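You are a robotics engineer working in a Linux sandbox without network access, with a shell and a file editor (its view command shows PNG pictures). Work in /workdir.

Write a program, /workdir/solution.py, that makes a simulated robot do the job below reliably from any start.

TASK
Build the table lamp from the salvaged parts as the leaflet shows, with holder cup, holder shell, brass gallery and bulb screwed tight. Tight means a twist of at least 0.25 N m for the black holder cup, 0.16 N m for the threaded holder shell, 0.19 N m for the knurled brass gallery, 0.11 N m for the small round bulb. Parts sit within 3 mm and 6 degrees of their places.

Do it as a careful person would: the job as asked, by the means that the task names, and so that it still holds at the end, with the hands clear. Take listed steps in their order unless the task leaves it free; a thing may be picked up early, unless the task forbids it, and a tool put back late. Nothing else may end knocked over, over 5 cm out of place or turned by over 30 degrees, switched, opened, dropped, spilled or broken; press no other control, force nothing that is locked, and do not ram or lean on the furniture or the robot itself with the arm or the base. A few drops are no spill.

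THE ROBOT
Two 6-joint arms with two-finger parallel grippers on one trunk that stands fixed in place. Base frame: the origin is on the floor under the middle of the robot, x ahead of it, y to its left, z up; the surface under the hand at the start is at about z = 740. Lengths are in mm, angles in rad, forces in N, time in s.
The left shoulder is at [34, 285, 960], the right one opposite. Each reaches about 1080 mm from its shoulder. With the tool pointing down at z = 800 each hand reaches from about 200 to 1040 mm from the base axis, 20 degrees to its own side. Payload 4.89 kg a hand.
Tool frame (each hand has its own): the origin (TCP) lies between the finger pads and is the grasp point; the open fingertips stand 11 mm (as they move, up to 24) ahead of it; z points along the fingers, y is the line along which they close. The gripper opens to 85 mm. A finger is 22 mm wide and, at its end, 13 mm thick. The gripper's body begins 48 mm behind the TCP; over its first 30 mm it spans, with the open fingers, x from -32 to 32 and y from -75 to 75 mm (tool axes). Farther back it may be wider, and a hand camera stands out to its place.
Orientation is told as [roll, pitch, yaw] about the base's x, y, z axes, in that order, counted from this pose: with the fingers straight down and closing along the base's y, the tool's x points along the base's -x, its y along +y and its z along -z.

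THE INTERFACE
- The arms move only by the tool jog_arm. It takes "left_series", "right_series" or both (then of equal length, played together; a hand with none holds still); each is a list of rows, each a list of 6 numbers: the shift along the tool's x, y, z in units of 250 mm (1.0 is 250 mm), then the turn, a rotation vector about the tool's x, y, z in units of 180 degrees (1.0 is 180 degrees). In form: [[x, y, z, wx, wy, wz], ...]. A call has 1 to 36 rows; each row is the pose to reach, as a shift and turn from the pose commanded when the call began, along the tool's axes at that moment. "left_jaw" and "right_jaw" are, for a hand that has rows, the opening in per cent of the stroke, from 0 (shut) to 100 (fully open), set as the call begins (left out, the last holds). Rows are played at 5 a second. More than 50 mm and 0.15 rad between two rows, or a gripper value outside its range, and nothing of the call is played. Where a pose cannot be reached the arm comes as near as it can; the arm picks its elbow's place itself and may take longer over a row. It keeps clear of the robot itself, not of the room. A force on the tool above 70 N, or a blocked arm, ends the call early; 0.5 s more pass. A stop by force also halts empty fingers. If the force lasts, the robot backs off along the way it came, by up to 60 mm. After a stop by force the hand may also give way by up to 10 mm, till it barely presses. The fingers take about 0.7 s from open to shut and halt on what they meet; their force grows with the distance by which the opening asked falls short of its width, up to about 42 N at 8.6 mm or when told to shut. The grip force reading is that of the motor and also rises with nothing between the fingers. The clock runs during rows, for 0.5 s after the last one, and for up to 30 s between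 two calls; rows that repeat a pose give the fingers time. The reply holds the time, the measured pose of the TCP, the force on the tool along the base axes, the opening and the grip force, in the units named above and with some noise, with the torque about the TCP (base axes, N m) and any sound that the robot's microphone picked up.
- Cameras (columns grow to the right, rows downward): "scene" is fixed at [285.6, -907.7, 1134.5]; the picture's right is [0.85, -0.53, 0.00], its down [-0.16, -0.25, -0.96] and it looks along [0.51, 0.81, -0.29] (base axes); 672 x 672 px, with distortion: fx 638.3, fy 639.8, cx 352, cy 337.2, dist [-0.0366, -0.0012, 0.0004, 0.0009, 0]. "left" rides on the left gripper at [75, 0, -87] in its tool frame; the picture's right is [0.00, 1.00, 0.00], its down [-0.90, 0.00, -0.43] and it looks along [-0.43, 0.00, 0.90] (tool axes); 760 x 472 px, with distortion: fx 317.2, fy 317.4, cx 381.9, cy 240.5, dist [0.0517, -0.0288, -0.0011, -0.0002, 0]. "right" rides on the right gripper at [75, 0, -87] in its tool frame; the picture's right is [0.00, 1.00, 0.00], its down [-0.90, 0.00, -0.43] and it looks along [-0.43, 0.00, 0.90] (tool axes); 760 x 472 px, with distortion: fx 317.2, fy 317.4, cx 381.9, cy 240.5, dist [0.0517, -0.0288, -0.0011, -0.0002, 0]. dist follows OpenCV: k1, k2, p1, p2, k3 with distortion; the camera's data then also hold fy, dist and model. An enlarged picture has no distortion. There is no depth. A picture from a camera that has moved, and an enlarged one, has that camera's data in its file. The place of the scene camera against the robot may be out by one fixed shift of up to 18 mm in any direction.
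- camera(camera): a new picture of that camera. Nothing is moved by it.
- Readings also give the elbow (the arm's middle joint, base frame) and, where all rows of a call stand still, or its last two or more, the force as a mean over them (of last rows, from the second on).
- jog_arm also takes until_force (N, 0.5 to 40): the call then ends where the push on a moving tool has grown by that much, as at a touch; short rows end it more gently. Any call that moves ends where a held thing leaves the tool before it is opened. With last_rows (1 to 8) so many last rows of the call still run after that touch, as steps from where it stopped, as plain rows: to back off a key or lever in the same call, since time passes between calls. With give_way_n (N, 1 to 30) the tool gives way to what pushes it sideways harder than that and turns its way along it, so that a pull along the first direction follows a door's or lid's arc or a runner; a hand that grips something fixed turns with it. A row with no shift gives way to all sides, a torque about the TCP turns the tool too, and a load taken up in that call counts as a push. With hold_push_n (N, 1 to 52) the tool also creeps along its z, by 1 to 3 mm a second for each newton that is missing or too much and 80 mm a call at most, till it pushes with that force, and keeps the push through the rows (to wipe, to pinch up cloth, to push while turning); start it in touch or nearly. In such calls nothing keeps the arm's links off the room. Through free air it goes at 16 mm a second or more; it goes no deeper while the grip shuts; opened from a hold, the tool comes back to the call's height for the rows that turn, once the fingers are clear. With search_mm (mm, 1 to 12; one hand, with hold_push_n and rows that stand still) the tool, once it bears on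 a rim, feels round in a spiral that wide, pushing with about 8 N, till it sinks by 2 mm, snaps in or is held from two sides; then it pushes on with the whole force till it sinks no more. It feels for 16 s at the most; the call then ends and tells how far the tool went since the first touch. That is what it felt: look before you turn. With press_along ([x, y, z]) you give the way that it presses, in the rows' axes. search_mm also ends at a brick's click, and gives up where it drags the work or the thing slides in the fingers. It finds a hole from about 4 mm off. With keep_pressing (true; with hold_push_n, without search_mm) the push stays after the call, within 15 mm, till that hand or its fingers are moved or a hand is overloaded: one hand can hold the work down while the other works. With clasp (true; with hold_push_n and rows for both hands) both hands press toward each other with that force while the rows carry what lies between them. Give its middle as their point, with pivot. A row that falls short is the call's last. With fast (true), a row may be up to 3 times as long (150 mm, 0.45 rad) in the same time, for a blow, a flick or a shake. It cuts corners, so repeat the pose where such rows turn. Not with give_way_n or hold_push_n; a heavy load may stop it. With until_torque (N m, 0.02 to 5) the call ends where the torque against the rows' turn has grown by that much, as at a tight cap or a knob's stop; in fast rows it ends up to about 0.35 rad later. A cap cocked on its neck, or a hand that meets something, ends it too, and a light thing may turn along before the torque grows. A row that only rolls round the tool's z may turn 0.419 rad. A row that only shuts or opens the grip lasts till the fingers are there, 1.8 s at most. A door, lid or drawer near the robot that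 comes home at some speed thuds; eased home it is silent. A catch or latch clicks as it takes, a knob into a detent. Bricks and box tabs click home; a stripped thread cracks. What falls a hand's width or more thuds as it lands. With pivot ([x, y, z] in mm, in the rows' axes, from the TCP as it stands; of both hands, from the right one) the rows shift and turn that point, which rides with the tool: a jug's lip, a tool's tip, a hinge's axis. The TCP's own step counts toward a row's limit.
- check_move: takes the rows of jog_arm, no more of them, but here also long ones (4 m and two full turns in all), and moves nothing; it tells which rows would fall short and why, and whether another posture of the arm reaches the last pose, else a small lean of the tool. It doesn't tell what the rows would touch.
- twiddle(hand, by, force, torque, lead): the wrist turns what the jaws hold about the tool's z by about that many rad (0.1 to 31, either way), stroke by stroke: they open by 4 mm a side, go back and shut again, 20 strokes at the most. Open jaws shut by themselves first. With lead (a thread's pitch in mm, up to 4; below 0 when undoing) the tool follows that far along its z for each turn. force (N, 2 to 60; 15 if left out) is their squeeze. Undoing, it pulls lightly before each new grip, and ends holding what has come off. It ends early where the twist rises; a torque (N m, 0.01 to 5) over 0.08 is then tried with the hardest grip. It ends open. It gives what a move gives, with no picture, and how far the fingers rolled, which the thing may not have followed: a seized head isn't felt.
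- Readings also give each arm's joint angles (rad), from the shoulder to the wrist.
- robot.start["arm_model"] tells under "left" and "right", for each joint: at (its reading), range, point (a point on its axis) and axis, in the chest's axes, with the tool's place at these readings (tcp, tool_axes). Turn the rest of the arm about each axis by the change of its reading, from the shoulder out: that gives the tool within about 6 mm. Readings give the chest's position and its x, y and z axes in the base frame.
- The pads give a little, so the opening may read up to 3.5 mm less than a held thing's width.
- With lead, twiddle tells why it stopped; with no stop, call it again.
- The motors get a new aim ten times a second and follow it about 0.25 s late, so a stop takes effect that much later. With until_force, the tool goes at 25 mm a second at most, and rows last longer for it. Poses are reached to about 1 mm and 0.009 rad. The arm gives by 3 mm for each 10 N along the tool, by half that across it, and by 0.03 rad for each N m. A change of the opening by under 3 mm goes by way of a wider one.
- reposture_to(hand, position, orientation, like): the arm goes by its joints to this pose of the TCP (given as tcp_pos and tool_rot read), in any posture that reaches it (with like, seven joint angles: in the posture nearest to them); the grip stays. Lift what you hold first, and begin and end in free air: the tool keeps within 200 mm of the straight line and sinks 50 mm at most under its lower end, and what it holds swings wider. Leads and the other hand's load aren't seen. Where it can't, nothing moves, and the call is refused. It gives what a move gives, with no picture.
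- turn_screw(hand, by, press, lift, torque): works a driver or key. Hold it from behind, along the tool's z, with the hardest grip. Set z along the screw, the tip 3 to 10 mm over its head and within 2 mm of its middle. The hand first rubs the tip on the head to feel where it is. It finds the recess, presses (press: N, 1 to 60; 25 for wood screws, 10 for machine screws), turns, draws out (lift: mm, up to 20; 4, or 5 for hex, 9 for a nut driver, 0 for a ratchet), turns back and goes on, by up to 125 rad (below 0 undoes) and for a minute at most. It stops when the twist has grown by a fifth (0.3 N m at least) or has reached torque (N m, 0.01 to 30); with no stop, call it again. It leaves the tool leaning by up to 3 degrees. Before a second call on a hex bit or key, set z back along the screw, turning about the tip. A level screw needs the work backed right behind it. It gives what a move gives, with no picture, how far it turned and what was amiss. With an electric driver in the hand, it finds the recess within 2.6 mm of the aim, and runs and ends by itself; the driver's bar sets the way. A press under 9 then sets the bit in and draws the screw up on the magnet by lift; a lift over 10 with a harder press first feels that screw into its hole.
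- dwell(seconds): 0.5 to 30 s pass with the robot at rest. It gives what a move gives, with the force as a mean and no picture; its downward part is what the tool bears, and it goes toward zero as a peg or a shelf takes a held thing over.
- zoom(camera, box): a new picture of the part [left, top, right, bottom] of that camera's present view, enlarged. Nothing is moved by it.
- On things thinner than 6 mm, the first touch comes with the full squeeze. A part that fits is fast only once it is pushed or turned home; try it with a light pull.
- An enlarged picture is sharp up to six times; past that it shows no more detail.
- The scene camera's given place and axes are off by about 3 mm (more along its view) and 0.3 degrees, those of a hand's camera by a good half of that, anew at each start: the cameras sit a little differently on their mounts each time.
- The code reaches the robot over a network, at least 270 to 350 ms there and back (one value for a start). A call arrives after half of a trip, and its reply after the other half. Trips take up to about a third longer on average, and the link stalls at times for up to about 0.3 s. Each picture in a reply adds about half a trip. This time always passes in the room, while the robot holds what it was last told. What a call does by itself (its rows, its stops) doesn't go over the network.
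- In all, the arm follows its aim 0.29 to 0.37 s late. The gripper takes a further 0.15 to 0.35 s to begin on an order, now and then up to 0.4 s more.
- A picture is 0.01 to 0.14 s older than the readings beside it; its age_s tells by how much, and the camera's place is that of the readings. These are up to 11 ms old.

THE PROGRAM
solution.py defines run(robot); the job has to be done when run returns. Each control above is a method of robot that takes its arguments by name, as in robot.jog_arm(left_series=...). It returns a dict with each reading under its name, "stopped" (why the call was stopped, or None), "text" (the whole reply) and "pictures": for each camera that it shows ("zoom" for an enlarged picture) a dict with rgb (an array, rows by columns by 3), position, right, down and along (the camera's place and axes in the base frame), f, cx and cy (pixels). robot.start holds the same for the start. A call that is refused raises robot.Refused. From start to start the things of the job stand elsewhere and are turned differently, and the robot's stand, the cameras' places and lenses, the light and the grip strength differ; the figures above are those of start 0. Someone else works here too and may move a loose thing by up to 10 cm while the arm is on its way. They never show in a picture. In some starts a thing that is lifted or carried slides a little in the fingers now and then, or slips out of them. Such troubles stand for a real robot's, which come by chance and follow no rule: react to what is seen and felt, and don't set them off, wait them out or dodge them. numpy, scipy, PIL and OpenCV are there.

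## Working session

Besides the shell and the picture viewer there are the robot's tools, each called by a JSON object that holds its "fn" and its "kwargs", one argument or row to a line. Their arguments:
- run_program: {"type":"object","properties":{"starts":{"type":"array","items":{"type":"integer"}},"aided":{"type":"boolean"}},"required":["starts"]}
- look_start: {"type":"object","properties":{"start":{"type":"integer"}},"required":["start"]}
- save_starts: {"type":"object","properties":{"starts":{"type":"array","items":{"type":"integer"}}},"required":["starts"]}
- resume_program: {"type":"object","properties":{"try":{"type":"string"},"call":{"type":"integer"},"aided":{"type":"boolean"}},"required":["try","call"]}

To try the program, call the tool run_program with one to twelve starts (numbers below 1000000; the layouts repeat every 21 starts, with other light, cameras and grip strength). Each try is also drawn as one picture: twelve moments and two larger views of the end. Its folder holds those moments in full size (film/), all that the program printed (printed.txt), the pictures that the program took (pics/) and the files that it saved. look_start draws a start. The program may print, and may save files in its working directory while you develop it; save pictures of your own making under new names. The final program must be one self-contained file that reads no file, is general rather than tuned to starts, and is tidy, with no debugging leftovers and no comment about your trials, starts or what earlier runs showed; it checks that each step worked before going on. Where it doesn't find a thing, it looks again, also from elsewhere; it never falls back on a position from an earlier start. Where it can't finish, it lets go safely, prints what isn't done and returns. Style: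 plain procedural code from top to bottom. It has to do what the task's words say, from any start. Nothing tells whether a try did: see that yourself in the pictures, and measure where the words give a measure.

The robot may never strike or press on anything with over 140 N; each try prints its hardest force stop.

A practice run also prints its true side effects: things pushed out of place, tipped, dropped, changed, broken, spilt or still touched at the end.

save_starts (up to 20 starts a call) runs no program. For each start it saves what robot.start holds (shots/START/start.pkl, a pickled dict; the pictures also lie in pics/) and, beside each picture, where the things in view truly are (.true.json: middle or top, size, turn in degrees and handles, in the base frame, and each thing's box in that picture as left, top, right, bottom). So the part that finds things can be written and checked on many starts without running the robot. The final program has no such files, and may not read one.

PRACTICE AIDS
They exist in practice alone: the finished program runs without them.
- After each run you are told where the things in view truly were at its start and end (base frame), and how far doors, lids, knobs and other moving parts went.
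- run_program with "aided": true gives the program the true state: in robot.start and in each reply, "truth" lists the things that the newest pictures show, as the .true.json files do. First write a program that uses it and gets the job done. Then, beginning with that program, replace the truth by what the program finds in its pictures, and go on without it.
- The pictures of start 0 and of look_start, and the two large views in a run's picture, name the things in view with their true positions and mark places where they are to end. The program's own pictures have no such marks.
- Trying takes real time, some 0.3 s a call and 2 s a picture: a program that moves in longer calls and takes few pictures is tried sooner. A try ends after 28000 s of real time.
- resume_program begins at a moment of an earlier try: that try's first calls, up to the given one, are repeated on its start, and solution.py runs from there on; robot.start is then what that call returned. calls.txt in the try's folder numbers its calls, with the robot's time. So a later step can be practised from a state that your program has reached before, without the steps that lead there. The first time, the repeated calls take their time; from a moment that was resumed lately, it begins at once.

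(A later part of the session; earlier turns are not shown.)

```bash
cd /workdir && cat src/c_find.py src/d_kin.py src/e_plan.py
```

```text
# ---------------------------------------------------------------- finding things on the table

CELL = 4.0
GRID = np.stack(np.meshgrid(np.arange(400, 1300, CELL), np.arange(-760, 680, CELL), indexing="ij"), -1)
table_room = np.zeros(GRID.shape[:2])   # each cell's distance from the table's edge and the clutter


def cell_of(spot):
    return tuple(np.clip(np.round((spot[:2] - GRID[0, 0]) / CELL), 0, np.array(GRID.shape[:2]) - 1).astype(int))


def seen_from_above(colour, views, level):
    """Likeness to a colour of each grid cell at this height, per view; nan where a view doesn't show it."""
    points = np.dstack([GRID, np.full(GRID.shape[:2], TABLE + level)])
    layers = []
    for view in views:
        pixels = project(view, points)
        steep = np.linalg.norm(GRID - view["place"][:2], axis=2) < 1.35 * (view["place"][2] - TABLE)
        layers.append(np.where(steep & in_sight(view, pixels), likeness(colour, view, pixels), np.nan))
    return np.array(layers, np.float32)


def table_top(views):
    """The grid cells that are seen to be bare table, and all cells of the table top that are in view."""
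    layers = seen_from_above("table", views, 0)
    bare = ndimage.binary_opening(np.nan_to_num(layers).max(0) > 0.6, iterations=2)
    labels, _ = ndimage.label(bare)
    cells = np.argwhere(bare & (labels == np.bincount(labels[bare], minlength=1).argmax()))
    top = np.zeros(bare.shape, np.uint8)
    if len(cells):
        cv2.fillConvexPoly(top, cv2.convexHull(cells[:, ::-1].astype(np.int32)), 1)
    return bare, (top > 0) & np.isfinite(layers).any(0)


def ring_mean(image, inner, outer):
    steps = np.arange(-np.ceil(outer / CELL), np.ceil(outer / CELL) + 1) * CELL
    distance = np.hypot(*np.meshgrid(steps, steps))
    kernel = ((distance >= inner) & (distance <= outer)).astype(np.float32)
    return cv2.filter2D(image.astype(np.float32), -1, kernel / kernel.sum())


def candidates(name, views, bare, top):
    """Places where the part may stand, as (score, name, spot)."""
    part, size = PARTS[name], radius(name)
    level = max(z for r, z in part["outline"] if r > size - 0.6)
    layers = seen_from_above(part["colour"], views, level)
    mean = np.nansum(layers, 0) / np.maximum(np.isfinite(layers).sum(0), 1)
    blob = ring_mean(mean, 0.6 * size, size - 1) - ring_mean(mean, size + 4, size + 12)
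    around = ring_mean(bare, size + 12, size + 35) / np.maximum(ring_mean(top, size + 12, size + 35), 0.3)
    alone = ramp(around, 0.45, 0.75) * ndimage.binary_erosion(top, iterations=3) * ramp(abs(GRID[..., 1]), 720, 570)
    blob *= alone
    peaks = np.argwhere((blob == ndimage.maximum_filter(blob, 9)) & (blob > 0.1))
    found = []
    for cell in sorted(map(tuple, peaks), key=lambda cell: -blob[cell])[:8]:
        showing = [view for view, layer in zip(views, layers) if np.isfinite(layer[cell])]
        if showing:
            spot, share = fit_outline(name, showing, np.r_[GRID[cell], TABLE])
            witnesses = min(len(showing) + 1.5, len(views) + 1.5, 4) / min(len(views) + 1.5, 4)
            found.append((share * min(1.0, 0.6 + blob[cell]) * alone[cell] * witnesses, name, spot))
    return found


def find_parts(names, views, taken=(), least=0.3):
    """Spots of those of the named parts that the views show, away from the spots that are taken."""
    table, found = table_top(views), {}
    for score, name, spot in sorted((c for name in names for c in candidates(name, views, *table)), key=lambda c: -c[0]):
        free = all(np.linalg.norm(spot[:2] - other[:2]) > 30 for other in [*taken, *found.values()])
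        if name not in found and free and score > least:
            found[name] = spot
    return found


# ---------------------------------------------------------------- reach and clearance

SHOULDER_Z, UPPER_ARM, FOREARM, ARM_OFFSET, WRIST_LINK, HAND_LENGTH = 960, 425, 392, 134, 100, 242
ROLL_LIMIT = 168
UP = np.array([0.0, 0.0, 1.0])
CAMERA = np.array([75.0, 0.0, -87.0])
CAMERA_AXES = np.array([[0, 1, 0], [-0.903, 0, -0.43], [-0.43, 0, 0.903]])


def tool_axes(pose):
    """The tool's axes as columns, for one pose or many."""
    turn, tilt = np.radians(pose[..., 3]), np.radians(pose[..., 4])
    side = np.stack([-np.sin(turn), np.cos(turn), 0 * turn], -1)
    ahead = np.stack([-np.cos(turn) * np.sin(tilt), -np.sin(turn) * np.sin(tilt), -np.cos(tilt)], -1)
    return np.stack([np.cross(side, ahead), side, ahead], -1)


def shoulder(hand):
    return np.array([60.0, 420.0 * HANDS[hand], SHOULDER_Z])


def arm_at(hand, poses):
    """For each pose: the reach to spare, the last joint's roll, and points along wrist and forearm."""
    axes = tool_axes(poses)
    wrist = poses[..., :3] - HAND_LENGTH * axes[..., 2]
    out = wrist - shoulder(hand)
    heading = np.arctan2(out[..., 1], out[..., 0]) + HANDS[hand] * np.arcsin(
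        ARM_OFFSET / np.maximum(np.hypot(out[..., 0], out[..., 1]), ARM_OFFSET))
    across = np.stack([-np.sin(heading), np.cos(heading), 0 * heading], -1)
    link = np.cross(axes[..., 2], across)
    link /= np.linalg.norm(link, axis=-1, keepdims=True)
    knuckle = wrist - WRIST_LINK * link
    joint = knuckle + HANDS[hand] * ARM_OFFSET * across
    span = np.linalg.norm(joint - shoulder(hand), axis=-1, keepdims=True)
    along = (joint - shoulder(hand)) / span
    bend = np.arccos(np.clip((span ** 2 + FOREARM ** 2 - UPPER_ARM ** 2) / (2 * span * FOREARM), -1, 1))
    to_elbow = np.sin(bend) * np.cross(along, across) - np.cos(bend) * along
    roll = np.degrees(np.arctan2(-(axes[..., 1] * link).sum(-1), -(axes[..., 0] * link).sum(-1)))
    points = [knuckle + 50 * link, knuckle - 15 * link, (knuckle + joint) / 2, joint, joint + 20 * HANDS[hand] * across]
    points += [joint + way * to_elbow for way in (70, 140, 210)]
    return np.minimum(UPPER_ARM + FOREARM - span[..., 0], span[..., 0] - 230), roll, np.stack(points, -2)


def hand_balls(gap):
    """Balls [x, y, z, radius] in the tool frame that make up fingers, gripper and camera."""
    tip = fingertip(gap)
    balls = [(0, 0, -84, 36), (0, 0, -125, 45), (0, 0, -170, 42), (0, 0, -215, 44), (0, 0, -255, 46),
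             (84, 0, -106, 22), (55, 0, -122, 14), (-48, 0, -125, 22)]
    for side in (-1, 1):
        balls += [(x, side * (gap / 2 + 6.5), tip - back, 6.5) for x in (-5, 5) for back in (6.5, 18, 30)]
        balls += [(0, side * (gap / 2 + 14), tip - 46, 14), (0, side * (gap / 4 + 37), -62, 18)]
    return np.array(balls)


def clearance(hand, poses, gap, posts, carried=np.zeros((0, 3))):
    """The least distance from hand, arm and carried points (tool frame) to the posts, for each pose.

    Posts are upright cylinders [x, y, radius, top]. The table counts for all but fingers and load.
    It is -100 where a pose is out of reach or too near the other arm.
    """
    balls = np.vstack([hand_balls(gap), np.c_[carried, np.full(len(carried), 3)]])
    spare, roll, arm = arm_at(hand, poses)
    centres = np.concatenate([poses[:, None, :3] + balls[:, :3] @ tool_axes(poses).transpose(0, 2, 1), arm], 1)
    sizes = np.r_[balls[:, 3], np.full(arm.shape[1], 46)]
    beside = cdist(centres[..., :2].reshape(-1, 2), posts[:, :2]).reshape(*centres.shape[:2], -1) - posts[:, 2]
    distance = np.hypot(np.maximum(beside, 0), np.maximum(centres[..., 2:] - posts[:, 3], 0)).min(2, initial=200)
    distance = np.minimum(distance, np.where(sizes > 10, centres[..., 2] - TABLE, 200))
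    allowed = (spare > 6) & (abs(roll) < ROLL_LIMIT) & (HANDS[hand] * centres[..., 1].T > -370).all(0)
    return np.where(allowed, (distance - sizes).min(1), -100)


# ---------------------------------------------------------------- planning

TURNS = np.arange(-180, 180, 10)


def unwound(hand, poses):
    """The same poses, their azimuths counted the way the last joint has to get there."""
    out = poses[..., :2] - shoulder(hand)[:2]
    near = np.degrees(np.arctan2(out[..., 1], out[..., 0])) + arm_at(hand, poses)[1]
    poses = np.array(poses, float)
    poses[..., 3] = near + (poses[..., 3] - near + 180) % 360 - 180
    return poses


def shifted(pose, by):
    pose = np.array(pose, float)
    pose[..., :3] += by
    return pose


def grip_offset(name, tilt):
    """Where the part's bottom is in the tool frame when it is held as planned."""
    part = PARTS[name]
    corner = np.array([-11.0 if tilt else 0.0, 0.0, fingertip(part["width"])])
    return corner - part["tips"][bool(tilt)] * UP @ tool_axes(np.array([0, 0, 0, 0, tilt]))


def holding_pose(offset, bottom, turn, tilt):
    """The pose, or one for each turn, that puts the point at offset in the tool frame on bottom."""
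    pose = np.stack(np.broadcast_arrays(0.0, 0.0, 0.0, turn, tilt), -1)
    return shifted(pose, bottom - tool_axes(pose) @ offset)


def backward(pose):
    """The level direction from the fingers to the wrist; none for an upright hand."""
    turn = np.radians(pose[..., 3])
    return np.stack([np.cos(turn), np.sin(turn), 0 * turn], -1) * (pose[..., 4:] > 10)


def opening(name):
    return min(PARTS[name]["width"] + 18, 85)


def hover_height(name):
    """How far over its grip the hand looks at a part."""
    return max(100, (ROD_TOP if name == "base" else height(name)) + 35) - PARTS[name]["tips"][0]


def lamp_top():
    return max([ROD_TOP] + [PARTS[name]["seat"] + height(name) + 8 for name in built])


def posts(without=()):
    """All that stands on the table as upright cylinders [x, y, radius, top]."""
    found = [(*spot[:2], radius(name), TABLE + height(name)) for name, spot in spots.items() if name not in without]
    if "base" in spots and "base" not in without:
        found.append((*spots["base"][:2], 5, TABLE + ROD_TOP))
        found += [(*spots["base"][:2], radius(name), TABLE + PARTS[name]["seat"] + height(name) + 8) for name in built]
    return np.array(found + clutter).reshape(-1, 4)


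def best_turn(hand, stations, gap, obstacles, liked=None):
    """Of poses for each turn at several stations: the roomiest turn's score and its pose at the first."""
    near = obstacles[np.linalg.norm(obstacles[:, :2] - stations[0][0, :2], axis=1) < 520]
    room = np.min([clearance(hand, poses, gap, near) for poses in stations], 0)
    spare = np.min([arm_at(hand, poses)[0] for poses in stations], 0)
    poses = unwound(hand, stations[0])
    liked = pose_of(hand)[3] if liked is None else liked
    score = np.minimum(room, 25) + 0.4 * np.minimum(spare, 30) - 0.02 * abs(poses[:, 3] - liked)
    score = np.where(room > 3, score, -np.inf)
    return score.max(), poses[score.argmax()]


def plan_pick(hand, name, spot, tilt):
    grip = holding_pose(grip_offset(name, tilt), spot, TURNS, tilt)
    stations = [shifted(grip, UP * hover_height(name) * share) for share in (0, 0.3, 0.6, 1)]
    return best_turn(hand, stations, opening(name), posts(without=[name]))


def plan_place(hand, name, lamp, tilt):
    part = PARTS[name]
    home = holding_pose(grip_offset(name, tilt), lamp + UP * part["seat"], TURNS, tilt)
    over = shifted(home, UP * (part["entry"] - part["seat"] + 20))
    stations = [home, shifted(home, 45 * backward(home)), (home + over) / 2, over, shifted(over, 110 * backward(over))]
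    return best_turn(hand, stations, opening(name), posts(without=[name, "base"]))


def plan_screwing(name, lamp):
    """The margin (mm) and the hand that best reaches the part on the lamp, upright and all the way round."""
    grip = holding_pose(grip_offset(name, 0), lamp + UP * PARTS[name]["rest"], TURNS, 0)
    over = shifted(grip, UP * (height(name) - PARTS[name]["tips"][0] + 12))
    margins = []
    for hand in HANDS:
        room = np.sort(clearance(hand, grip, opening(name), posts(without=[name, "base"])))[3]
        margins.append((min(room, arm_at(hand, over)[0].min() - 6), hand))
    return max(margins)


def lamp_in_reach(margin):
    return all(plan_screwing(name, spots["base"])[0] > margin for name in PARTS if "turns" in PARTS[name])


def plan_transfer(name, lamp):
    """The score, hand and grip pose with which the part is best taken to a lamp standing there."""
    plans = []
    for hand in HANDS:
        for rank, tilt in enumerate(PARTS[name]["tilts"]):
            pick, grip = plan_pick(hand, name, spots[name], tilt)
            if pick > -np.inf:
                plans.append((min(pick, plan_place(hand, name, lamp, tilt)[0]) - 6 * rank, hand, grip))
    return max(plans, key=lambda plan: plan[0], default=(-np.inf, None, None))


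def free_spots(name, near):
    """Spots on the table with room for the thing, the nearest first."""
    room = table_room + 10
    for other, spot in spots.items():
        if other != name:
            room = np.minimum(room, np.linalg.norm(GRID - spot[:2], axis=2) - radius(other))
    places = GRID[::5, ::5][room[::5, ::5] > radius(name) + 20]
    return [np.r_[place, TABLE] for place in sorted(places, key=lambda place: np.linalg.norm(place - near[:2]))]


def plan_shift(name, suits):
    """Hand, grip pose and the nearest new spot for a thing such that suits() holds; None if there is none."""
    picks = [(*plan_pick(hand, name, spots[name], tilt), hand) for hand in HANDS for tilt in (0, 35, 50)]
    picks = sorted((pick for pick in picks if pick[0] > -np.inf), key=lambda pick: 0.2 * pick[1][4] - pick[0])
    old = spots[name]
    try:
        for spot in free_spots(name, old)[:400 if picks else 0]:
            spots[name] = spot
            if suits():
                for _, grip, hand in picks:
                    if plan_pick(hand, name, spot, grip[4])[0] > 12:
                        return hand, grip, spot
    finally:
        spots[name] = old
```

```bash
cd /workdir && cat src/f_move.py src/g_task.py; cat dev/instr.py
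```

```text
# ---------------------------------------------------------------- moving

def note(reply):
    """Keeps a reply's readings and tells whether the call was stopped early."""
    reading.update((key, value) for key, value in reply.items() if key != "pictures")
    return bool(reply["stopped"])


def tool_of(hand):
    """The measured TCP and tool axes."""
    axes = Rotation.from_euler("xyz", reading[hand + "_tool_rot"]).as_matrix() * [-1, 1, -1]
    return np.array(reading[hand + "_tcp_pos"], float), axes


def pose_of(hand):
    tcp, axes = tool_of(hand)
    angles = np.degrees([np.arctan2(-axes[0, 1], axes[1, 1]), np.arctan2(axes[2, 0], -axes[2, 2])])
    return unwound(hand, np.r_[tcp, angles])


def gap_of(hand):
    return reading[hand + "_finger_gap"]


def jog(hand, rows, jaws=None, **options):
    """Plays rows on one hand, with the jaws set to that many mm. Tells whether it was stopped early."""
    if jaws is not None:
        options[hand + "_jaw"] = float(np.clip(jaws / 0.85, 0, 100))
    stopped = note(robot.jog_arm(**{hand + "_series": np.asarray(rows, float).tolist()}, **options))
    if load.get("hand") == hand and gap_of(hand) < 0.75 * PARTS[load["name"]]["width"]:
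        name = load["name"]
        load.clear()
        raise RuntimeError("the %s slipped out of the fingers" % name)
    return stopped


def set_jaws(hand, gap):
    jog(hand, np.zeros((1, 6)), jaws=gap)


def steps_through(poses, step=40):
    """Poses along straight lines through the given ones, each within one row of the one before."""
    path = []
    for start, end in zip(poses, poses[1:]):
        count = int(np.ceil(max(np.linalg.norm((end - start)[:3]) / step, np.linalg.norm((end - start)[3:]) / 7, 1)))
        path += [start + (end - start) * k / count for k in range(1, count + 1)]


def go(hand, *poses, step=40, jaws=None, **options):
    """Moves straight through the poses. Tells whether something stopped it."""
    path = steps_through([pose_of(hand), *poses], step)
    for first in range(0, len(path), 20):
        tcp, axes = tool_of(hand)
        part = path[first:first + 20]
        turns = Rotation.from_matrix(axes.T @ tool_axes(part)).as_rotvec()
        if jog(hand, np.c_[(part[:, :3] - tcp) @ axes / 250, turns / np.pi], jaws=jaws, **options):
            return True
    return False


def settle(hand, pose, within=0.5):
    """Goes to a pose nearby and corrects till the readings agree with it."""
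    for _ in range(5):
        off = pose_of(hand) - pose
        if np.linalg.norm(off[:2]) < within and abs(off[2]) < 1.5 * within and abs(off[3:]).max() < 0.5:
            return
        go(hand, pose)


def raised(hand, pose, level):
    """The pose at this level or higher, drawn toward the shoulder as far as the reach demands."""
    pose = shifted(pose, UP * max(level - pose[2], 0))
    inward = (shoulder(hand) - pose[:3]) * [1, 1, 0]
    for _ in range(30):
        if arm_at(hand, pose)[0] < 20:
            pose = shifted(pose, 10 * inward / np.linalg.norm(inward))
    return unwound(hand, pose)


def routes(hand, start, goal, levels):
    """Ways up, across and down at each level: straight, and by a place near the robot where it can turn."""
    for level in levels:
        up, down = raised(hand, start, level), raised(hand, goal, level)
        hub = np.r_[720, (up[1] + down[1]) / 2 * 0.6 + 120 * HANDS[hand], max(up[2], down[2])]
        yield [up, down, goal]
        for tilt in (goal[4], 0):
            yield [up, np.r_[hub, (up[3] + down[3]) / 2, tilt], down, goal]
            yield [up, *(unwound(hand, np.r_[hub, np.clip(end[3], -130, 130), tilt]) for end in (up, down)), down, goal]


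def travel(hand, goal, jaws=85, low=False):
    """Moves up, over everything and down to the goal, with the other arm out of the way."""
    other = next(name for name in HANDS if name != hand)
    if np.linalg.norm(pose_of(other)[:3] - parking(other)[:3]) > 30 and np.any(goal != parking(hand)):
        travel(other, parking(other))
    start, goal, carried = pose_of(hand), unwound(hand, goal), np.zeros((0, 3))
    levels = TABLE + np.r_[[35, 75, 125] * low, lamp_top() + np.array([60, 25, 110])]
    if load.get("hand") == hand:
        upright = tool_axes(np.array([0, 0, 0, 0, load["tilt"]]))
        carried = load["offset"] + np.vstack([np.zeros(3), SURFACES[load["name"]][::5]]) @ upright
        levels, jaws = levels + PARTS[load["name"]]["tips"][0], None
    gap, obstacles = max(gap_of(hand), jaws or 0), posts()
    enough = min(15, clearance(hand, np.array([start, goal]), gap, obstacles, carried).min() - 3)
    most_room, best = -np.inf, None
    for route in routes(hand, start, goal, levels):
        room = clearance(hand, steps_through([start, *route], 20), gap, obstacles, carried).min()
        if room > most_room:
            most_room, best = room, route
        if room >= max(enough, 0):
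            break
    if most_room < min(enough, 0):
        raise RuntimeError("there is no clear way for the %s arm" % hand)
    if go(hand, *best, jaws=jaws):
        raise RuntimeError("the %s arm was stopped on its way: %s" % (hand, reading["stopped"]))


def parking(hand):
    return np.array([480, 480 * HANDS[hand], 1100, 0, 0], float)


def look(hand, point=None, half_width=None):
    """A new view from the hand's camera: all of it, or enlarged to half_width (mm) around a point."""
    tcp, axes = tool_of(hand)
    if point is None:
        picture = robot.camera(camera=hand)["pictures"][hand]
    else:
        lens = robot.start["pictures"][hand]
        size = np.array(lens["rgb"].shape[1::-1])
        x, y, depth = CAMERA_AXES @ ((point - tcp) @ axes - CAMERA)
        half = np.clip(lens["f"] * half_width / depth / size[1], 0.09, 0.5) * size
        middle = np.clip(lens["f"] * np.array([x, y]) / depth + [lens["cx"], lens["cy"]], half, size - half)
        picture = robot.zoom(camera=hand, box=np.r_[middle - half, middle + half].astype(int).tolist())["pictures"]["zoom"]
    return make_view(hand, picture, tcp, axes, gap_of(hand))


# ---------------------------------------------------------------- keeping track of things

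SURVEY = np.array([(780, 240, 1080, -130, 30), (820, 380, 1080, -70, 10), (740, 320, 1080, 0, 10),
                   (800, 120, 1080, 130, 30), (760, 400, 1080, 130, 20)], float)


def learn_table_tint(views):
    points = np.mgrid[720:950:10, -450:450:10, TABLE:TABLE + 1].T[0]
    for hand in HANDS:
        seen = [tints(view, project(view, points))[in_sight(view, project(view, points))]
                for view in views if view["hand"] == hand]
        table_tint[hand] = np.median(np.concatenate(seen), 0)


def map_clutter(views):
    """Turns all on the table that is neither bare table nor a part into posts."""
    bare, top = table_top(views)
    top = ndimage.binary_erosion(top, iterations=4)
    other = top & ~bare
    for name, spot in spots.items():
        other &= np.linalg.norm(GRID - spot[:2], axis=2) > radius(name) + 10
    other = ndimage.binary_opening(other, iterations=2)
    depth = np.cumsum(other, 0) - np.maximum.accumulate(np.cumsum(other, 0) * ~other, 0)
    heights = np.minimum(10 + 2 * CELL * ndimage.maximum_filter(depth, (5, 31)), 280)
    labels, count = ndimage.label(other)
    small = np.bincount(labels.ravel())[labels] * CELL ** 2 < 80 ** 2
    heights = np.where(small, 35, heights)
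    clutter[:] = [(*GRID[i, j], 10, TABLE + heights[i, j]) for i, j in np.argwhere(other) if i % 4 == 0 and j % 4 == 0]
    table_room[:] = ndimage.distance_transform_edt(top & ~other) * CELL


def survey(offset):
    """Looks over the table with both hands and finds the base, the loose parts and all that is in the way."""
    views = []
    for hand, side in HANDS.items():
        for pose in SURVEY:
            travel(hand, shifted(pose, [offset, 0, 0]) * [1, side, 1, side, 1])
            views.append(look(hand))
    names = [name for name in PARTS if name not in built and name != load.get("name")]
    if not table_tint:
        learn_table_tint(views)
        for least in (0.2, 0.3):
            calibrate_cameras(views, find_parts(names, views, least=least))
    spots.update(find_parts(names, views))
    map_clutter(views)


def need(*names):
    """Makes sure that it is known where these things stand, looking again from elsewhere if it isn't."""
    for offset in (0, -50, 40):
        if not all(name in spots for name in names):
            survey(offset)
    if not all(name in spots for name in names):
        raise LookupError("can't find the " + " and the ".join(name for name in names if name not in spots))


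def still_there(name, view):
    """Measures a thing's spot anew in a view and tells whether it is about the same.

    If the thing is gone, it is looked for in all that the camera sees.
    """
    if edges(name, view, spots[name], 2)["seen"].mean() < 0.4:
        return True
    spot, share = fit_outline(name, [view], spots[name], reach=6)
    if share > 0.35 and np.linalg.norm(spot - spots[name]) < 8:
        spots[name] = spot
        return True
    del spots[name]
    spots.update(find_parts([name], [look(view["hand"])], taken=list(spots.values())))
    return False


def seen_on_lamp(hand, name):
    """Looks at the lamp from the side, if need be from both. Gives the part's spot on it, or None."""
    part = PARTS[name]
    bottom = spots["base"] + UP * part["rest" if "turns" in part else "seat"]
    middle = bottom + UP * height(name) / 2
    beside = holding_pose(np.array([-100, 0, max(70, TABLE + 130 - middle[2])]), middle, TURNS, 0)
    for liked in np.array([90, -90]) * np.copysign(1, pose_of(hand)[3]):
        travel(hand, best_turn(hand, [beside], 85, posts(), liked)[1])
        view = look(hand, middle, radius(name) + height(name) / 3 + 15)
        spot, share = fit_outline(name, [view], bottom, reach=9, springs=(30, 30, 0.02))
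        if share > 0.35:
            return spot


# ---------------------------------------------------------------- handling

def grips(hand, name):
    return abs(gap_of(hand) - PARTS[name]["width"]) < 3


def pick_up(hand, name, grip):
    """Goes to the thing, checks on the way down that it is still there, and grips it. Tells whether it has it."""
    turn, tilt = grip[3:]
    travel(hand, shifted(grip, UP * hover_height(name)), jaws=opening(name))
    if not still_there(name, look(hand)):
        return False
    near = (ROD_TOP if name == "base" else height(name)) + 10 - PARTS[name]["tips"][bool(tilt)]
    stopped = go(hand, holding_pose(grip_offset(name, tilt), spots[name] + UP * near, turn, tilt), step=20)
    if not stopped and still_there(name, look(hand, spots[name] + UP * height(name) / 2, radius(name) + 20)):
        grip = holding_pose(grip_offset(name, tilt), spots[name], turn, tilt)
        settle(hand, shifted(grip, UP * near), 1.0)
        if not go(hand, shifted(grip, UP * 2), until_force=8):
            settle(hand, grip, 0.7)
            set_jaws(hand, 0)
            if grips(hand, name):
                tcp, axes = tool_of(hand)
                load.update(hand=hand, name=name, tilt=tilt, offset=(spots.pop(name) - tcp) @ axes * [1, 0, 1])
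                return True
            set_jaws(hand, opening(name))
    go(hand, shifted(grip, UP * hover_height(name)))
    return False


def load_spot():
    tcp, axes = tool_of(load["hand"])
    return tcp + axes @ load["offset"]


def measure_load():
    """Looks where the carried part is in the fingers now; it may have slid down in them."""
    hand, name = load["hand"], load["name"]
    view = look(hand, load_spot() + UP * height(name) / 2, radius(name) + height(name) / 4 + 12)
    sideways = 0.05 if load["tilt"] else 3
    fits = [fit_outline(name, [view], load_spot() - UP * slide, 5, (sideways, sideways, 0.05)) for slide in (0, 6)]
    spot, share = max(fits, key=lambda fit: fit[1])
    if share > 0.3:
        tcp, axes = tool_of(hand)
        load["offset"] = (spot - tcp) @ axes


def let_go(hand, name, clear_level):
    """Opens the jaws and draws the hand back till the fingertips are above clear_level."""
    load.clear()
    set_jaws(hand, min(PARTS[name]["width"] + 12, 85))
    pose = pose_of(hand)
    if pose[4] > 10:
        pose = shifted(pose, -45 * tool_axes(pose)[:, 2])
        go(hand, pose, step=15)
    go(hand, shifted(pose, UP * max(clear_level + 25 - pose[2], 0)), step=25)


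def set_down(places):
    """Stands the carried thing on the first of these spots on the table that the hand can reach."""
    hand, name, tilt = load["hand"], load["name"], load["tilt"]
    for spot in places:
        score, grip = plan_pick(hand, name, spot, tilt)
        if score > -np.inf:
            break
    else:
        raise RuntimeError("there is no free place for the " + name)
    go(hand, shifted(pose_of(hand), UP * 15), step=8)
    travel(hand, holding_pose(load["offset"], spot + UP * 15, grip[3], tilt), low=True)
    go(hand, shifted(pose_of(hand), -UP * 19), step=3, until_force=6)
    spots[name] = np.r_[load_spot()[:2], TABLE]
    let_go(hand, name, TABLE + (ROD_TOP if name == "base" else height(name)))


def shift(name, suits):
    """Moves a thing to the nearest spot with which suits() holds. Tells whether there is such a spot."""
    plan = plan_shift(name, suits) if name != "base" or "ball" not in built else None
    if plan and pick_up(plan[0], name, plan[1]):
        set_down([plan[2]])
    return bool(plan)


def make_way(name):
    """Moves the part, the lamp or a neighbour of theirs, so that the part can be taken to the lamp."""
    def suits():
        return plan_transfer(name, spots["base"])[0] > 15 and lamp_in_reach(2)

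    if shift(name, suits):
        return
    for other in sorted(spots, key=lambda other: np.linalg.norm(spots[other] - spots[name]))[1:]:
        spot = spots[other]
        if other != "base":
            spots[other] = spot + [0, 5000, 0]
        helps = other == "base" or suits()
        spots[other] = spot
        if helps and shift(other, suits):
            return
    raise LookupError("can't get at the " + name)


# ---------------------------------------------------------------- building

def lower_onto_lamp():
    """Lowers the carried part till it rests, feeling for the way where it bears on a rim. Tells whether it does."""
    hand, part = load["hand"], PARTS[load["name"]]
    entry, rest = TABLE + part["entry"], TABLE + part.get("rest", part["seat"])
    go(hand, shifted(pose_of(hand), UP * (entry - 7 - load_spot()[2])), step=3, until_force=4)
    for searches in range(4):
        if rest + 2 < load_spot()[2] < entry - 3.5:
            go(hand, shifted(pose_of(hand), UP * (rest - 3 - load_spot()[2])), step=5, until_force=6, give_way_n=2)
        if load_spot()[2] < rest + 3 or searches == 3:
            return load_spot()[2] < rest + 3
        jog(hand, np.zeros((5, 6)), hold_push_n=8, search_mm=4, press_along=(-UP @ tool_of(hand)[1]).tolist())


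def put_on():
    """Carries the part over the lamp, sets it on and lets go."""
    hand, name, tilt = load["hand"], load["name"], load["tilt"]
    part = PARTS[name]
    go(hand, shifted(pose_of(hand), UP * hover_height(name)), step=20)
    for _ in range(4):
        need("base")
        score, home = plan_place(hand, name, spots["base"], tilt)
        if score == -np.inf:
            break
        over = holding_pose(load["offset"], spots["base"] + UP * (part["entry"] + 22), home[3], tilt)
        travel(hand, shifted(over, 110 * backward(over)))
        if not still_there("base", look(hand, spots["base"], 90)):
            continue
        measure_load()
        go(hand, holding_pose(load["offset"], spots["base"] + UP * (part["entry"] + 15), home[3], tilt))
        settle(hand, holding_pose(load["offset"], spots["base"] + UP * (part["entry"] + 5), home[3], tilt), 0.4)
        if lower_onto_lamp():
            return let_go(hand, name, TABLE + max(lamp_top(), part["seat"] + height(name) + 8))
        go(hand, shifted(pose_of(hand), UP * (TABLE + part["entry"] + 20 - load_spot()[2])), step=5, give_way_n=2)
    raise RuntimeError("the %s doesn't go on the lamp" % name)


def roll(hand, angle, row_angle=0.41, **options):
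    """Rolls the hand about its own axis. Gives whether it was stopped early and the turns that it made."""
    rows = np.zeros((int(np.ceil(abs(angle) / row_angle)), 6))
    rows[:, 5] = np.linspace(0, angle, len(rows) + 1)[1:] / np.pi
    before = pose_of(hand)[3]
    return jog(hand, rows, **options), (before - pose_of(hand)[3]) / 360


def screw_tight(name):
    """Turns the part down stroke by stroke, each centred anew on the lamp, and then slowly up to its torque."""
    part, offset = PARTS[name], grip_offset(name, 0)
    (tight, aim), wide = part["torque"], min(part["width"] + 16, 85)
    margin, hand = plan_screwing(name, spots["base"])
    if margin < 0:
        raise LookupError("the lamp is out of reach")
    over = holding_pose(offset, spots["base"] + UP * (part["rest"] + height(name) + 12 - part["tips"][0]), 0, 0)
    over[3] = 160 - arm_at(hand, over)[1]
    travel(hand, over, jaws=wide)
    stops = 0
    while turned.setdefault(name, 0.0) < part["turns"] + 2:
        if not still_there("base", look(hand, spots["base"], 90)):
            raise RuntimeError("the lamp has been moved")
        level = np.interp(turned[name], [0, part["turns"]], [part["rest"], part["seat"]])
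        settle(hand, holding_pose(offset, spots["base"] + UP * level, over[3], 0))
        set_jaws(hand, 0)
        if not grips(hand, name):
            raise RuntimeError("the fingers don't find the %s on the lamp" % name)
        if stops:
            stopped, stroke = roll(hand, 3.0, 0.1, hold_push_n=8, until_torque=aim)
        else:
            stopped, stroke = roll(hand, 5.55, hold_push_n=5, until_torque=0.7 * aim)
        twist = -reading[hand + "_torque"][2]
        stops = stops + 1 if stopped else 0
        turned[name] += stroke
        if stops > 1 and turned[name] < part["turns"] - 0.4:
            turned[name] += roll(hand, -2 * np.pi * stroke - 0.01)[1]
            raise RuntimeError("the %s binds before it is home" % name)
        if stops > 3 or stops > 1 and twist > tight + 0.02:
            return let_go(hand, name, TABLE + lamp_top())
        set_jaws(hand, wide)
        roll(hand, -2 * np.pi * stroke - 0.01)
    raise LookupError("the %s turns without getting tight" % name)


def fetch(name):
    """Takes the next step toward getting the part on the lamp, and notes it as built once it is seen there."""
    need("base", name)
    if not lamp_in_reach(8) and shift("base", lambda: lamp_in_reach(20)):
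        return
    score, hand, grip = plan_transfer(name, spots["base"])
    if score == -np.inf:
        return make_way(name)
    if pick_up(hand, name, grip):
        put_on()
        check_seat(hand, name)


def check_seat(hand, name):
    part = PARTS[name]
    built.append(name)
    spot = seen_on_lamp(hand, name)


def make_safe():
    """Sets down what is being carried and opens the jaws."""
    if load:
        set_down(free_spots(load["name"], load_spot()))
    for hand in HANDS:
        set_jaws(hand, min(gap_of(hand) + 14, 85))


def fit(name):
    """Gets one part on the lamp and tight, starting over where something goes wrong."""
    for _ in range(12):
        try:
            if name not in built:
                fetch(name)
            if name in built:
                need("base")
                return screw_tight(name) if "turns" in PARTS[name] else None
        except (RuntimeError, robot.Refused) as trouble:
            print("Trying again:", trouble)
            make_safe()
    raise LookupError("too many tries with the " + name)


def run(real_robot):
    global robot
    robot = real_robot
    note(robot.start)
    to_do = list(PARTS)[1:]
    try:
        need(*PARTS)
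        while to_do:
            fit(to_do[0])
            del to_do[0]
    except Exception as trouble:
        print("Stopped: %s. Not done: %s." % (trouble, ", ".join(to_do)))
        make_safe()
    for hand in HANDS:
        travel(hand, parking(hand))


# ======== development instrumentation ========
import pickle as _pk, time as _time, traceback as _tb
np.set_printoptions(precision=1, suppress=True, linewidth=250)
_NAMES={'cast iron lamp base':'base','brass foot cup':'foot cup','turned oak barrel':'barrel','brown reel insulator':'reel','white porcelain disc':'disc','green glazed ball':'ball','brass neck sleeve':'sleeve','black holder cup':'holder cup','porcelain holder insert':'insert','threaded holder shell':'shell','knurled brass gallery':'gallery','small round bulb':'bulb','cream glass shade':'shade'}
_T={}; _LOG=open('log.txt','w'); _depth=[0]; _n=[0]; _pics=[]; _ctx=[]
def _log(*a): print('%6.1f'%reading.get('time_s',0),' '*_depth[0],*a,file=_LOG,flush=True)
def _tspot(t):
    c=np.array(t['centre'][:2]+[t['foot_top_z'][0]],float)
    if 'base' in t['name']: a=np.radians(t['yaw']+90); c[:2]-=2*np.array([np.cos(a),np.sin(a)])
    return c
def _truth(r):
    for t in r.get('truth',[]):
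        n=_NAMES.get(t['name'],t['name']); new=dict(t,spot=_tspot(t)); old=_T.get(n); _T[n]=new
        if old is not None and (np.linalg.norm(old['spot']-new['spot'])>1.5 or abs(old['tilt']-new['tilt'])>1 or (n=='base' and abs(old['yaw']-new['yaw'])>2)):
            rel=''
            for h in HANDS:
                if np.linalg.norm(tool_of(h)[0]-new['centre'])<70 and gap_of(h)<80: rel=' inhand %s'%((np.array(new['centre'])-tool_of(h)[0])@tool_of(h)[1])
            _log('      T',n,new['spot'],'tilt',new['tilt'],'yaw',new['yaw'],rel)
class _R:
    def __init__(s,r): s.r=r; s.start=r.start; s.Refused=r.Refused
    def __getattr__(s,k):
        f=getattr(s.r,k)
        def call(**a):
            r=f(**a); _n[0]+=1
            if k in('camera','zoom'):
                h=a['camera']; p=r['pictures']['zoom' if k=='zoom' else h]; _log('    #%d'%_n[0],k,h,'pic',len(_pics)); _truth(r)
                if h in HANDS: _pics.append(dict({x:y for x,y in p.items() if x!='rgb'},png=cv2.imencode('.jpg',p['rgb'],[1,97,cv2.IMWRITE_JPEG_SAMPLING_FACTOR,0x111111])[1].tobytes(),hand=h,pose=tool_of(h),gap=gap_of(h),T={n:(t['spot'],t['tilt']) for n,t in _T.items()},ctx=list(_ctx),spots=dict(spots),built=list(built),load=dict(load),time=reading['time_s']))
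            elif 'time_s' in r:
                reading.update((x,y) for x,y in r.items() if x!='pictures')
                h=a.get('hand') or ('left' if 'left_series' in a else 'right')
                o=' '.join('%s=%s'%(x[:11],round(y,2)) for x,y in a.items() if isinstance(y,(int,float)))
                snd=' '.join(str(y) for x,y in r.items() if 'sound' in x or 'hear' in x or 'since' in x)
                _log('    #%d'%_n[0],h[0],len(a.get(h+'_series',[])),o,pose_of(h),'F',np.array(r[h+'_force']),'Tz',r[h+'_torque'][2],'gap',gap_of(h),(r['stopped'] or '')[-60:],snd); _truth(r)
            return r
        return call
def _short(x):
    if isinstance(x,dict): return '{..}' if 'rgb' in x else '{'+', '.join('%s %s'%(k,_short(v)) for k,v in x.items())+'}'
    if isinstance(x,(list,tuple)): return '('+', '.join(_short(v) for v in x)+')'
    return '%.2f'%x if isinstance(x,float) else str(x)
def _wrap(name):
    f=globals()[name]
    def g(*a,**k):
        _log('>',name,_short(a)[:150],_short(k)[:60] if k else '',_short(load) if name in('put_on','lower_onto_lamp') else ''); _depth[0]+=1; _ctx.append((name,)+tuple(x for x in a if isinstance(x,str)))
        try: r=f(*a,**k)
        except Exception as e:
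            if not hasattr(e,'logged'): e.logged=1; _log('EXC',repr(e),'' if isinstance(e,RuntimeError) else _tb.format_exc())
            raise
        finally: _depth[0]-=1; _ctx.pop()
        if r is not None: _log('<',name,_short(r)[:500])
        return r
    globals()[name]=g
for _f in 'survey pick_up put_on measure_load lower_onto_lamp screw_tight still_there fetch let_go find_parts set_down shift plan_shift make_way seen_on_lamp make_safe stand_up'.split():
    if _f in globals(): _wrap(_f)
_fit=fit_outline
def fit_outline(name,views,spot,*a,**k):
    r=_fit(name,views,spot,*a,**k)
    if not (_ctx and _ctx[-1][0]=='find_parts'): _log('    fit',name,r[0],'moved',r[0]-spot,'share %.2f'%r[1],'ERR %s'%(r[0]-_T[name]['spot']) if name in _T else '')
    return r
_run=run
def run(r):
    t=_time.time()
    try:
        note(r.start); _truth(r.start); _run(_R(r))
    except BaseException as e:
        _log(_tb.format_exc()); print('EXC',repr(e)[:200])
    _pk.dump(dict(pics=_pics,mount=mount_error,tint=table_tint,clutter=clutter),open('dbg.pkl','wb'))
    import resource; print('MB',resource.getrusage(0).ru_maxrss//1024,'built',len(built),'sim %.0f real %.0f'%(reading['time_s'],_time.time()-t))
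```

```bash
cd /workdir/runs && ls 014_start8; grep -n "EXC" 014_*/log.txt | cut -c1-200; echo; n=$(grep -n "EXC" 014_start8/log.txt | head -1 | cut -d: -f1); sed -n "$((n-40)),$((n+25))p" 014_start8/log.txt | cut -c1-220
```

```text
calls.txt
dbg.pkl
film
film.png
log.txt
pics
printed.txt
solution.py
014_start35/log.txt:61: 117.5    EXC RuntimeError('the foot cup slipped out of the fingers') 
014_start37/log.txt:881: 915.0    EXC Refused('row 1 steps farther than a row can; nothing moved') Traceback (most recent call last):
014_start41/log.txt:162: 198.4    EXC RuntimeError('the reel slipped out of the fingers') 
014_start41/log.txt:217: 285.6    EXC RuntimeError('the reel slipped out of the fingers') 
014_start8/log.txt:521: 572.9    EXC RuntimeError('the insert slipped out of the fingers') 

 526.2   > still_there (base, {..})  
 526.2        fit base [761.8 -31.9 740. ] moved [-0.2  0.2  0. ] share 0.65 ERR [0.7 0.1 0. ]
 526.2   < still_there True
 528.1       #250 r 1  [762.1 -31.7 910.2 179.2   0.1] F [-0.4 -0.1  0. ] Tz 0.0 gap 56.1  
 530.6       #251 r 1 right_jaw=0.0 [762.  -32.4 910.6 179.2   0.1] F [0.9 0.1 0.3] Tz 0.02 gap 40.9  
 533.7       #252 r 14 hold_push_n=5 until_torqu=0.24 [761.2 -32.  910.1  -6.   -0. ] F [2.  0.  0.4] Tz -0.32 gap 39.5 the amount asked; the commanded pose is now the measured one 
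 535.4       #253 r 1 right_jaw=66.12 [760.1 -32.6 909.9  -3.9  -0.1] F [ 0.2 -0.7 -0.3] Tz -0.02 gap 56.9  
 538.1       #254 r 8  [761.4 -32.3 910.1 181.8  -0.2] F [0.  1.1 0.2] Tz -0.01 gap 56.9  
 538.1       #255 zoom right pic 50
 538.1   > still_there (base, {..})  
 538.1        fit base [762.1 -31.9 740. ] moved [ 0.3 -0.1  0. ] share 0.61 ERR [1.  0.1 0. ]
 538.1   < still_there True
 539.9       #256 r 1  [762.  -31.9 909.9 179.5   0.4] F [ 0.2  0.  -0.4] Tz -0.02 gap 56.9  
 542.4       #257 r 1 right_jaw=0.0 [761.9 -32.1 910.1 179.4   0.3] F [ 0.3 -2.4  0.3] Tz -0.01 gap 40.2  
 543.8       #258 r 30 hold_push_n=8 until_torqu=0.35 [762.3 -32.2 910.  173.8   0.7] F [-0.3 -0.4  0.9] Tz -0.37 gap 39.8 the amount asked; the commanded pose is now the measured one 
 543.8   > let_go (right, holder cup, 919.00)  
 545.5        #259 r 1 right_jaw=61.41 [762.3 -32.2 910.  174.8   0.7] F [-0.6  0.3  0.7] Tz -0.01 gap 52.6  
 547.1        #260 r 2  [763.1 -32.1 943.6 174.8   0.7] F [-0.5 -0.1  0.6] Tz -0.01 gap 52.6  
 547.1  > fetch (insert)  
 547.1   > pick_up (left, insert, [ 617.3 -243.1  777.4    0.     0. ])  
 553.2        #261 r 20 right_jaw=100.0 [ 548.3 -373.2 1071.3   42.3    0.1] F [0.4 0.  0. ] Tz 0.01 gap 85.5  
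 555.7        #262 r 7 right_jaw=100.0 [ 480.2 -477.4 1102.7   -0.1    0.1] F [ 0.  -0.2 -0.5] Tz 0.0 gap 85.5  
 561.0        #263 l 20 left_jaw=56.59 [ 612.6 -235.7  976.    -0.2    0.1] F [-0.8  0.3 -0.4] Tz -0.02 gap 48.3  
 562.6        #264 l 3 left_jaw=56.59 [ 617.  -243.7  866.2    0.4   -0. ] F [-0.2 -0.5 -0.4] Tz 0.02 gap 48.3  
 562.6        #265 camera left pic 51
 562.6    > still_there (insert, {..})  
 562.6         fit insert [ 618.2 -242.9  740. ] moved [ 0.9  0.2 -0. ] share 1.00 ERR [ 0.2  0.1 -0. ]
 562.6    < still_there True
 565.1        #266 l 4  [ 618.2 -242.   799.1   -0.1   -0.3] F [0.4 0.3 0.1] Tz 0.01 gap 48.3  
 565.1        #267 zoom left pic 52
 565.1    > still_there (insert, {..})  
 565.1         fit insert [ 618.4 -242.9  740. ] moved [ 0.2 -0.   0. ] share 0.96 ERR [ 0.4  0.1 -0. ]
 565.1    < still_there True
 567.6        #268 l 1 until_force=8 [ 617.3 -244.4  780.3   -0.1    0.1] F [0.  0.  0.7] Tz 0.02 gap 48.3  
 568.9        #269 l 1  [ 618.7 -242.7  778.1   -0.1    0. ] F [ 0.5 -0.2 -0.1] Tz 0.0 gap 48.3  
 570.7        #270 l 1 left_jaw=0.0 [ 618.7 -242.7  778.4    0.     0. ] F [-0.4  0.3  0.1] Tz 0.01 gap 29.5  
 570.7   < pick_up True
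 570.7   > put_on ()  {hand left, name insert, tilt 0.00, offset [ 0.3  0.  38.4]}
 572.9        #271 l 5  [ 619.8 -243.   865.4   -0.     0.1] F [-0.1  0.2 -0.5] Tz -0.01 gap 0.9  
 572.9          T insert [ 618. -293.  740.] tilt 107 yaw -26.0 
 572.9    EXC RuntimeError('the insert slipped out of the fingers') 
 572.9  > make_safe ()  
 574.8       #272 l 1 left_jaw=17.53 [ 619.8 -243.   865.4   -0.     0.2] F [-0.4 -0.3 -0.2] Tz 0.02 gap 14.8  
 574.8         T insert [ 618. -286.  734.] tilt 90 yaw -2.0 
 576.1       #273 r 1 right_jaw=100.0 [ 480.1 -477.5 1102.7   -0.1    0.1] F [ 0.5 -0.4  0.9] Tz 0.03 gap 85.5  
 576.1  > fetch (insert)  
 576.1   > survey (0)  
 581.2        #274 l 20 left_jaw=100.0 [ 752.8  173.2 1062.4 -110.5   25.5] F [-0.1  0.8 -0.6] Tz -0.01 gap 85.0  
 583.1        #275 l 4 left_jaw=100.0 [ 779.6  239.2 1079.7 -130.    30.1] F [ 0.5  0.4 -0.3] Tz -0.02 gap 85.0  
 583.1        #276 camera left pic 53
 587.3        #277 l 12 left_jaw=100.0 [ 820.4  378.2 1081.5  -69.7   10.2] F [0.3 0.1 0.5] Tz 0.0 gap 85.0  
 587.3        #278 camera left pic 54
 591.3        #279 l 12 left_jaw=100.0 [ 739.2  320.6 1079.7   -0.4    9.8] F [ 0.4 -0.5 -0.7] Tz 0.0 gap 85.0  
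 591.3        #280 camera left pic 55
 597.1        #281 l 20 left_jaw=100.0 [ 799.5  120.9 1078.1  130.2   30. ] F [ 0.   0.6 -1.2] Tz 0.01 gap 85.0  
 598.3        #282 l 1 left_jaw=100.0 [ 800.7  120.5 1079.8  130.4   29.9] F [-0.5  0.2  0. ] Tz -0.01 gap 85.0  
 598.3        #283 camera left pic 56
 602.0        #284 l 10 left_jaw=100.0 [ 759.4  398.1 1080.1  129.8   19.9] F [-0.1 -0.1 -0.1] Tz -0.01 gap 85.0  
 602.0        #285 camera left pic 57
 607.7        #286 l 20 left_jaw=100.0 [ 483.5  479.6 1102.1   -0.1   -0.3] F [-0.3 -0.4  0.1] Tz 0.04 gap 85.0  
 609.1        #287 l 1 left_jaw=100.0 [ 480.8  480.8 1100.2   -0.1    0.1] F [ 0.1 -1.4  0.2] Tz 0.02 gap 85.0  
 614.1        #288 r 20 right_jaw=100.0 [ 766.4 -254.2 1080.3  123.4   28.6] F [ 0.3  0.3 -0.4] Tz -0.01 gap 85.5  
 615.6        #289 r 2 right_jaw=100.0 [ 779.8 -239.5 1080.1  129.8   29.8] F [0.1 0.4 0.1] Tz 0.01 gap 85.5  
 615.6        #290 camera right pic 58
 619.7        #291 r 12 right_jaw=100.0 [ 819.  -380.4 1079.5   70.3   10. ] F [-0.8  0.2 -0.4] Tz 0.02 gap 85.5  
 619.7        #292 camera right pic 59
```

```bash
cd /workdir/runs && for r in 014_start35 014_start41; do for n in $(grep -n "EXC" $r/log.txt | cut -d: -f1); do echo "== $r $n"; sed -n "$((n-16)),$((n+8))p" $r/log.txt | cut -c1-220; done; done; cat 014_start8/printed.txt | head -30
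```

```text
== 014_start35 61
 102.5        #33 zoom left pic 11
 102.5    > still_there (foot cup, {..})  
 102.5         fit foot cup [702.  226.9 740. ] moved [-0.4 -0.3  0. ] share 0.95 ERR [-1.  -0.1 -0. ]
 102.5    < still_there True
 104.9        #34 l 1 until_force=8 [709.6 222.1 764.3 -40.   50. ] F [-0.4  0.5  0.3] Tz 0.02 gap 71.0  
 106.1        #35 l 1  [709.  220.7 763.6 -40.   50. ] F [ 0.  -0.2 -0.4] Tz 0.05 gap 71.0  
 107.3        #36 l 1  [708.2 220.5 762.4 -40.   50. ] F [ 0.1 -0.1  0. ] Tz 0.04 gap 71.0  
 108.5        #37 l 1  [708.2 220.8 763.9 -40.   50. ] F [-0.5 -0.4 -0.6] Tz -0.02 gap 71.0  
 110.7        #38 l 1 left_jaw=0.0 [708.1 221.3 764.1 -40.1  49.9] F [-0.3 -0.2  0.3] Tz 0.03 gap 52.6  
 110.7   < pick_up True
 110.7   > put_on ()  {hand left, name foot cup, tilt 50.00, offset [-13.1   0.   21.8]}
 112.7        #39 l 5  [709.2 222.3 862.8 -40.1  50. ] F [ 0.2 -0.2 -0.4] Tz -0.02 gap 52.6  
 112.7          T foot cup [703. 228. 839.] tilt 0 yaw 63.0  inhand [-8.2  0.3 17.9]
 117.5        #40 l 17  [ 679.  -114.9  947.  -129.4   49.9] F [0.6 0.3 1. ] Tz -0.02 gap 18.3 ng left the tool; the commanded pose is now the measured one 
 117.5          T foot cup [ 694. -117.  740.] tilt 0 yaw -56.0 
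 117.5          T holder cup [640. -97. 740.] tilt 0 yaw -121.0 
 117.5    EXC RuntimeError('the foot cup slipped out of the fingers') 
 117.5  > make_safe ()  
 119.2       #41 l 1 left_jaw=38.0 [ 679.3 -114.8  946.3 -129.3   50. ] F [ 0.2  0.7 -0.5] Tz 0.0 gap 31.8  
 120.4       #42 r 1 right_jaw=100.0 [ 480.  -480.1 1101.1   -0.    -0.1] F [0.2 0.1 0.6] Tz 0.01 gap 85.0  
 120.4  > fetch (foot cup)  
 120.4   > survey (0)  
 123.9        #43 l 12 left_jaw=100.0 [ 782.5  239.1 1080.7 -129.8   29.7] F [-0.7  0.1  0. ] Tz 0.01 gap 85.1  
 123.9        #44 camera left pic 12
 127.9        #45 l 12 left_jaw=100.0 [ 819.1  380.3 1079.1  -69.9   10.2] F [ 0.5 -0.1  0.5] Tz 0.03 gap 85.1  
== 014_start41 162
 187.3        #78 camera left pic 20
 187.3    > still_there (reel, {..})  
 187.3         fit reel [747.7 152.5 740. ] moved [ 0.9  0.5 -0. ] share 0.96 ERR [ 0.7 -0.5 -0. ]
 187.3    < still_there True
 189.6        #79 l 4  [ 743.6  150.1  800.9 -150.2   40.1] F [0.2 0.1 0.4] Tz 0.03 gap 69.3  
 189.6        #80 zoom left pic 21
 189.6    > still_there (reel, {..})  
 189.6         fit reel [747.9 152.9 740. ] moved [ 0.2  0.4 -0. ] share 0.96 ERR [ 0.9 -0.1 -0. ]
 189.6    < still_there True
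 192.5        #81 l 1 until_force=8 [ 743.3  149.1  767.1 -150.2   40.1] F [0.1 0.1 0. ] Tz -0.01 gap 69.3  
 193.7        #82 l 1  [ 743.9  151.   765.5 -149.7   39.6] F [ 0.3 -0.6  0.3] Tz 0.02 gap 69.3  
 196.0        #83 l 1 left_jaw=0.0 [ 743.7  151.2  766.3 -149.8   39.6] F [0.3 0.2 0.5] Tz -0.02 gap 51.6  
 196.0   < pick_up True
 196.0   > put_on ()  {hand left, name reel, tilt 40.00, offset [-13.3   0.   23.1]}
 198.4        #84 l 5  [ 742.9  152.1  862.4 -149.9   39.7] F [ 0.5 -0.1 -0.3] Tz 0.03 gap 0.2 ng left the tool; the commanded pose is now the measured one 
 198.4          T reel [738. 162. 740.] tilt 0 yaw -45.0 
 198.4    EXC RuntimeError('the reel slipped out of the fingers') 
 198.4  > make_safe ()  
 200.0       #85 l 1 left_jaw=16.71 [ 742.9  152.   862.2 -149.9   39.7] F [ 0.3 -0.3 -0.1] Tz 0.01 gap 14.0  
 201.1       #86 r 1 right_jaw=100.0 [ 477.2 -478.3 1097.1    0.1   -0.3] F [0.8 0.3 0. ] Tz 0.0 gap 84.8  
 201.1  > fetch (reel)  
 201.1   > survey (0)  
 203.7        #87 l 8 left_jaw=100.0 [ 780.4  239.4 1080.5 -130.1   29.9] F [0.1 0.9 0.1] Tz 0.0 gap 85.0  
 203.7        #88 camera left pic 22
 207.8        #89 l 12 left_jaw=100.0 [ 820.2  381.5 1080.6  -69.8   10. ] F [ 0.   0.4 -0.4] Tz -0.02 gap 85.0  
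== 014_start41 217
 272.1         fit reel [738.1 161.2 740. ] moved [-0.1  0.6 -0. ] share 0.94 ERR [ 0.1 -0.8 -0. ]
 272.1    < still_there True
 274.5        #116 l 4  [742.  156.2 800.8 -60.1  39.9] F [-0.5  0.1 -0.7] Tz -0.02 gap 70.3  
 274.5        #117 zoom left pic 33
 274.5    > still_there (reel, {..})  
 274.5         fit reel [738.  161.8 740. ] moved [-0.1  0.6 -0. ] share 0.95 ERR [-0.  -0.2 -0. ]
 274.5    < still_there True
 276.3        #118 l 1  [739.6 158.  801.  -60.   39.8] F [ 0.4 -0.4 -1.2] Tz 0.02 gap 70.3  
 278.6        #119 l 1 until_force=8 [740.  158.1 767.2 -60.   40.3] F [ 0.1  0.3 -0.3] Tz -0.01 gap 70.3  
 279.7        #120 l 1  [740.5 158.5 766.4 -60.   39.8] F [0.4 0.6 0. ] Tz 0.01 gap 70.3  
 280.9        #121 l 1  [739.9 158.  765.3 -60.   39.8] F [-0.6  0.7  0.1] Tz -0.01 gap 70.3  
 283.3        #122 l 1 left_jaw=0.0 [740.1 157.7 765.4 -59.9  40.2] F [-0.6  0.4  0.1] Tz 0.04 gap 50.2  
 283.3   < pick_up True
 283.3   > put_on ()  {hand left, name reel, tilt 40.00, offset [-12.9   0.   22.4]}
 285.6        #123 l 5  [740.8 156.9 861.5 -60.1  40. ] F [ 0.  -0.4  0. ] Tz -0.03 gap 0.1 ng left the tool; the commanded pose is now the measured one 
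 285.6          T reel [733. 168. 740.] tilt 0 yaw -43.0 
 285.6    EXC RuntimeError('the reel slipped out of the fingers') 
 285.6  > make_safe ()  
 287.2       #124 l 1 left_jaw=16.59 [740.8 156.8 861.5 -60.1  40. ] F [ 0.1  0.2 -0.2] Tz 0.02 gap 14.0  
 288.4       #125 r 1 right_jaw=100.0 [ 479.7 -480.3 1100.5    0.2   -0. ] F [ 0.5  0.5 -0.3] Tz -0.01 gap 84.8  
 288.4  > fetch (reel)  
 288.4   > survey (0)  
 292.4        #126 l 15 left_jaw=100.0 [ 779.8  239.4 1079.9 -129.9   30.2] F [ 0.7 -0.3 -0.6] Tz -0.01 gap 85.0  
 292.4        #127 camera left pic 34
 296.3        #128 l 12 left_jaw=100.0 [ 819.9  380.3 1080.1  -69.8    9.9] F [0.2 0.1 0.5] Tz -0.04 gap 85.0  
Trying again: the insert slipped out of the fingers
Stopped: too many tries with the insert. Not done: insert, shell, gallery, bulb, shade.
MB 164 built 7 sim 849 real 1116
```

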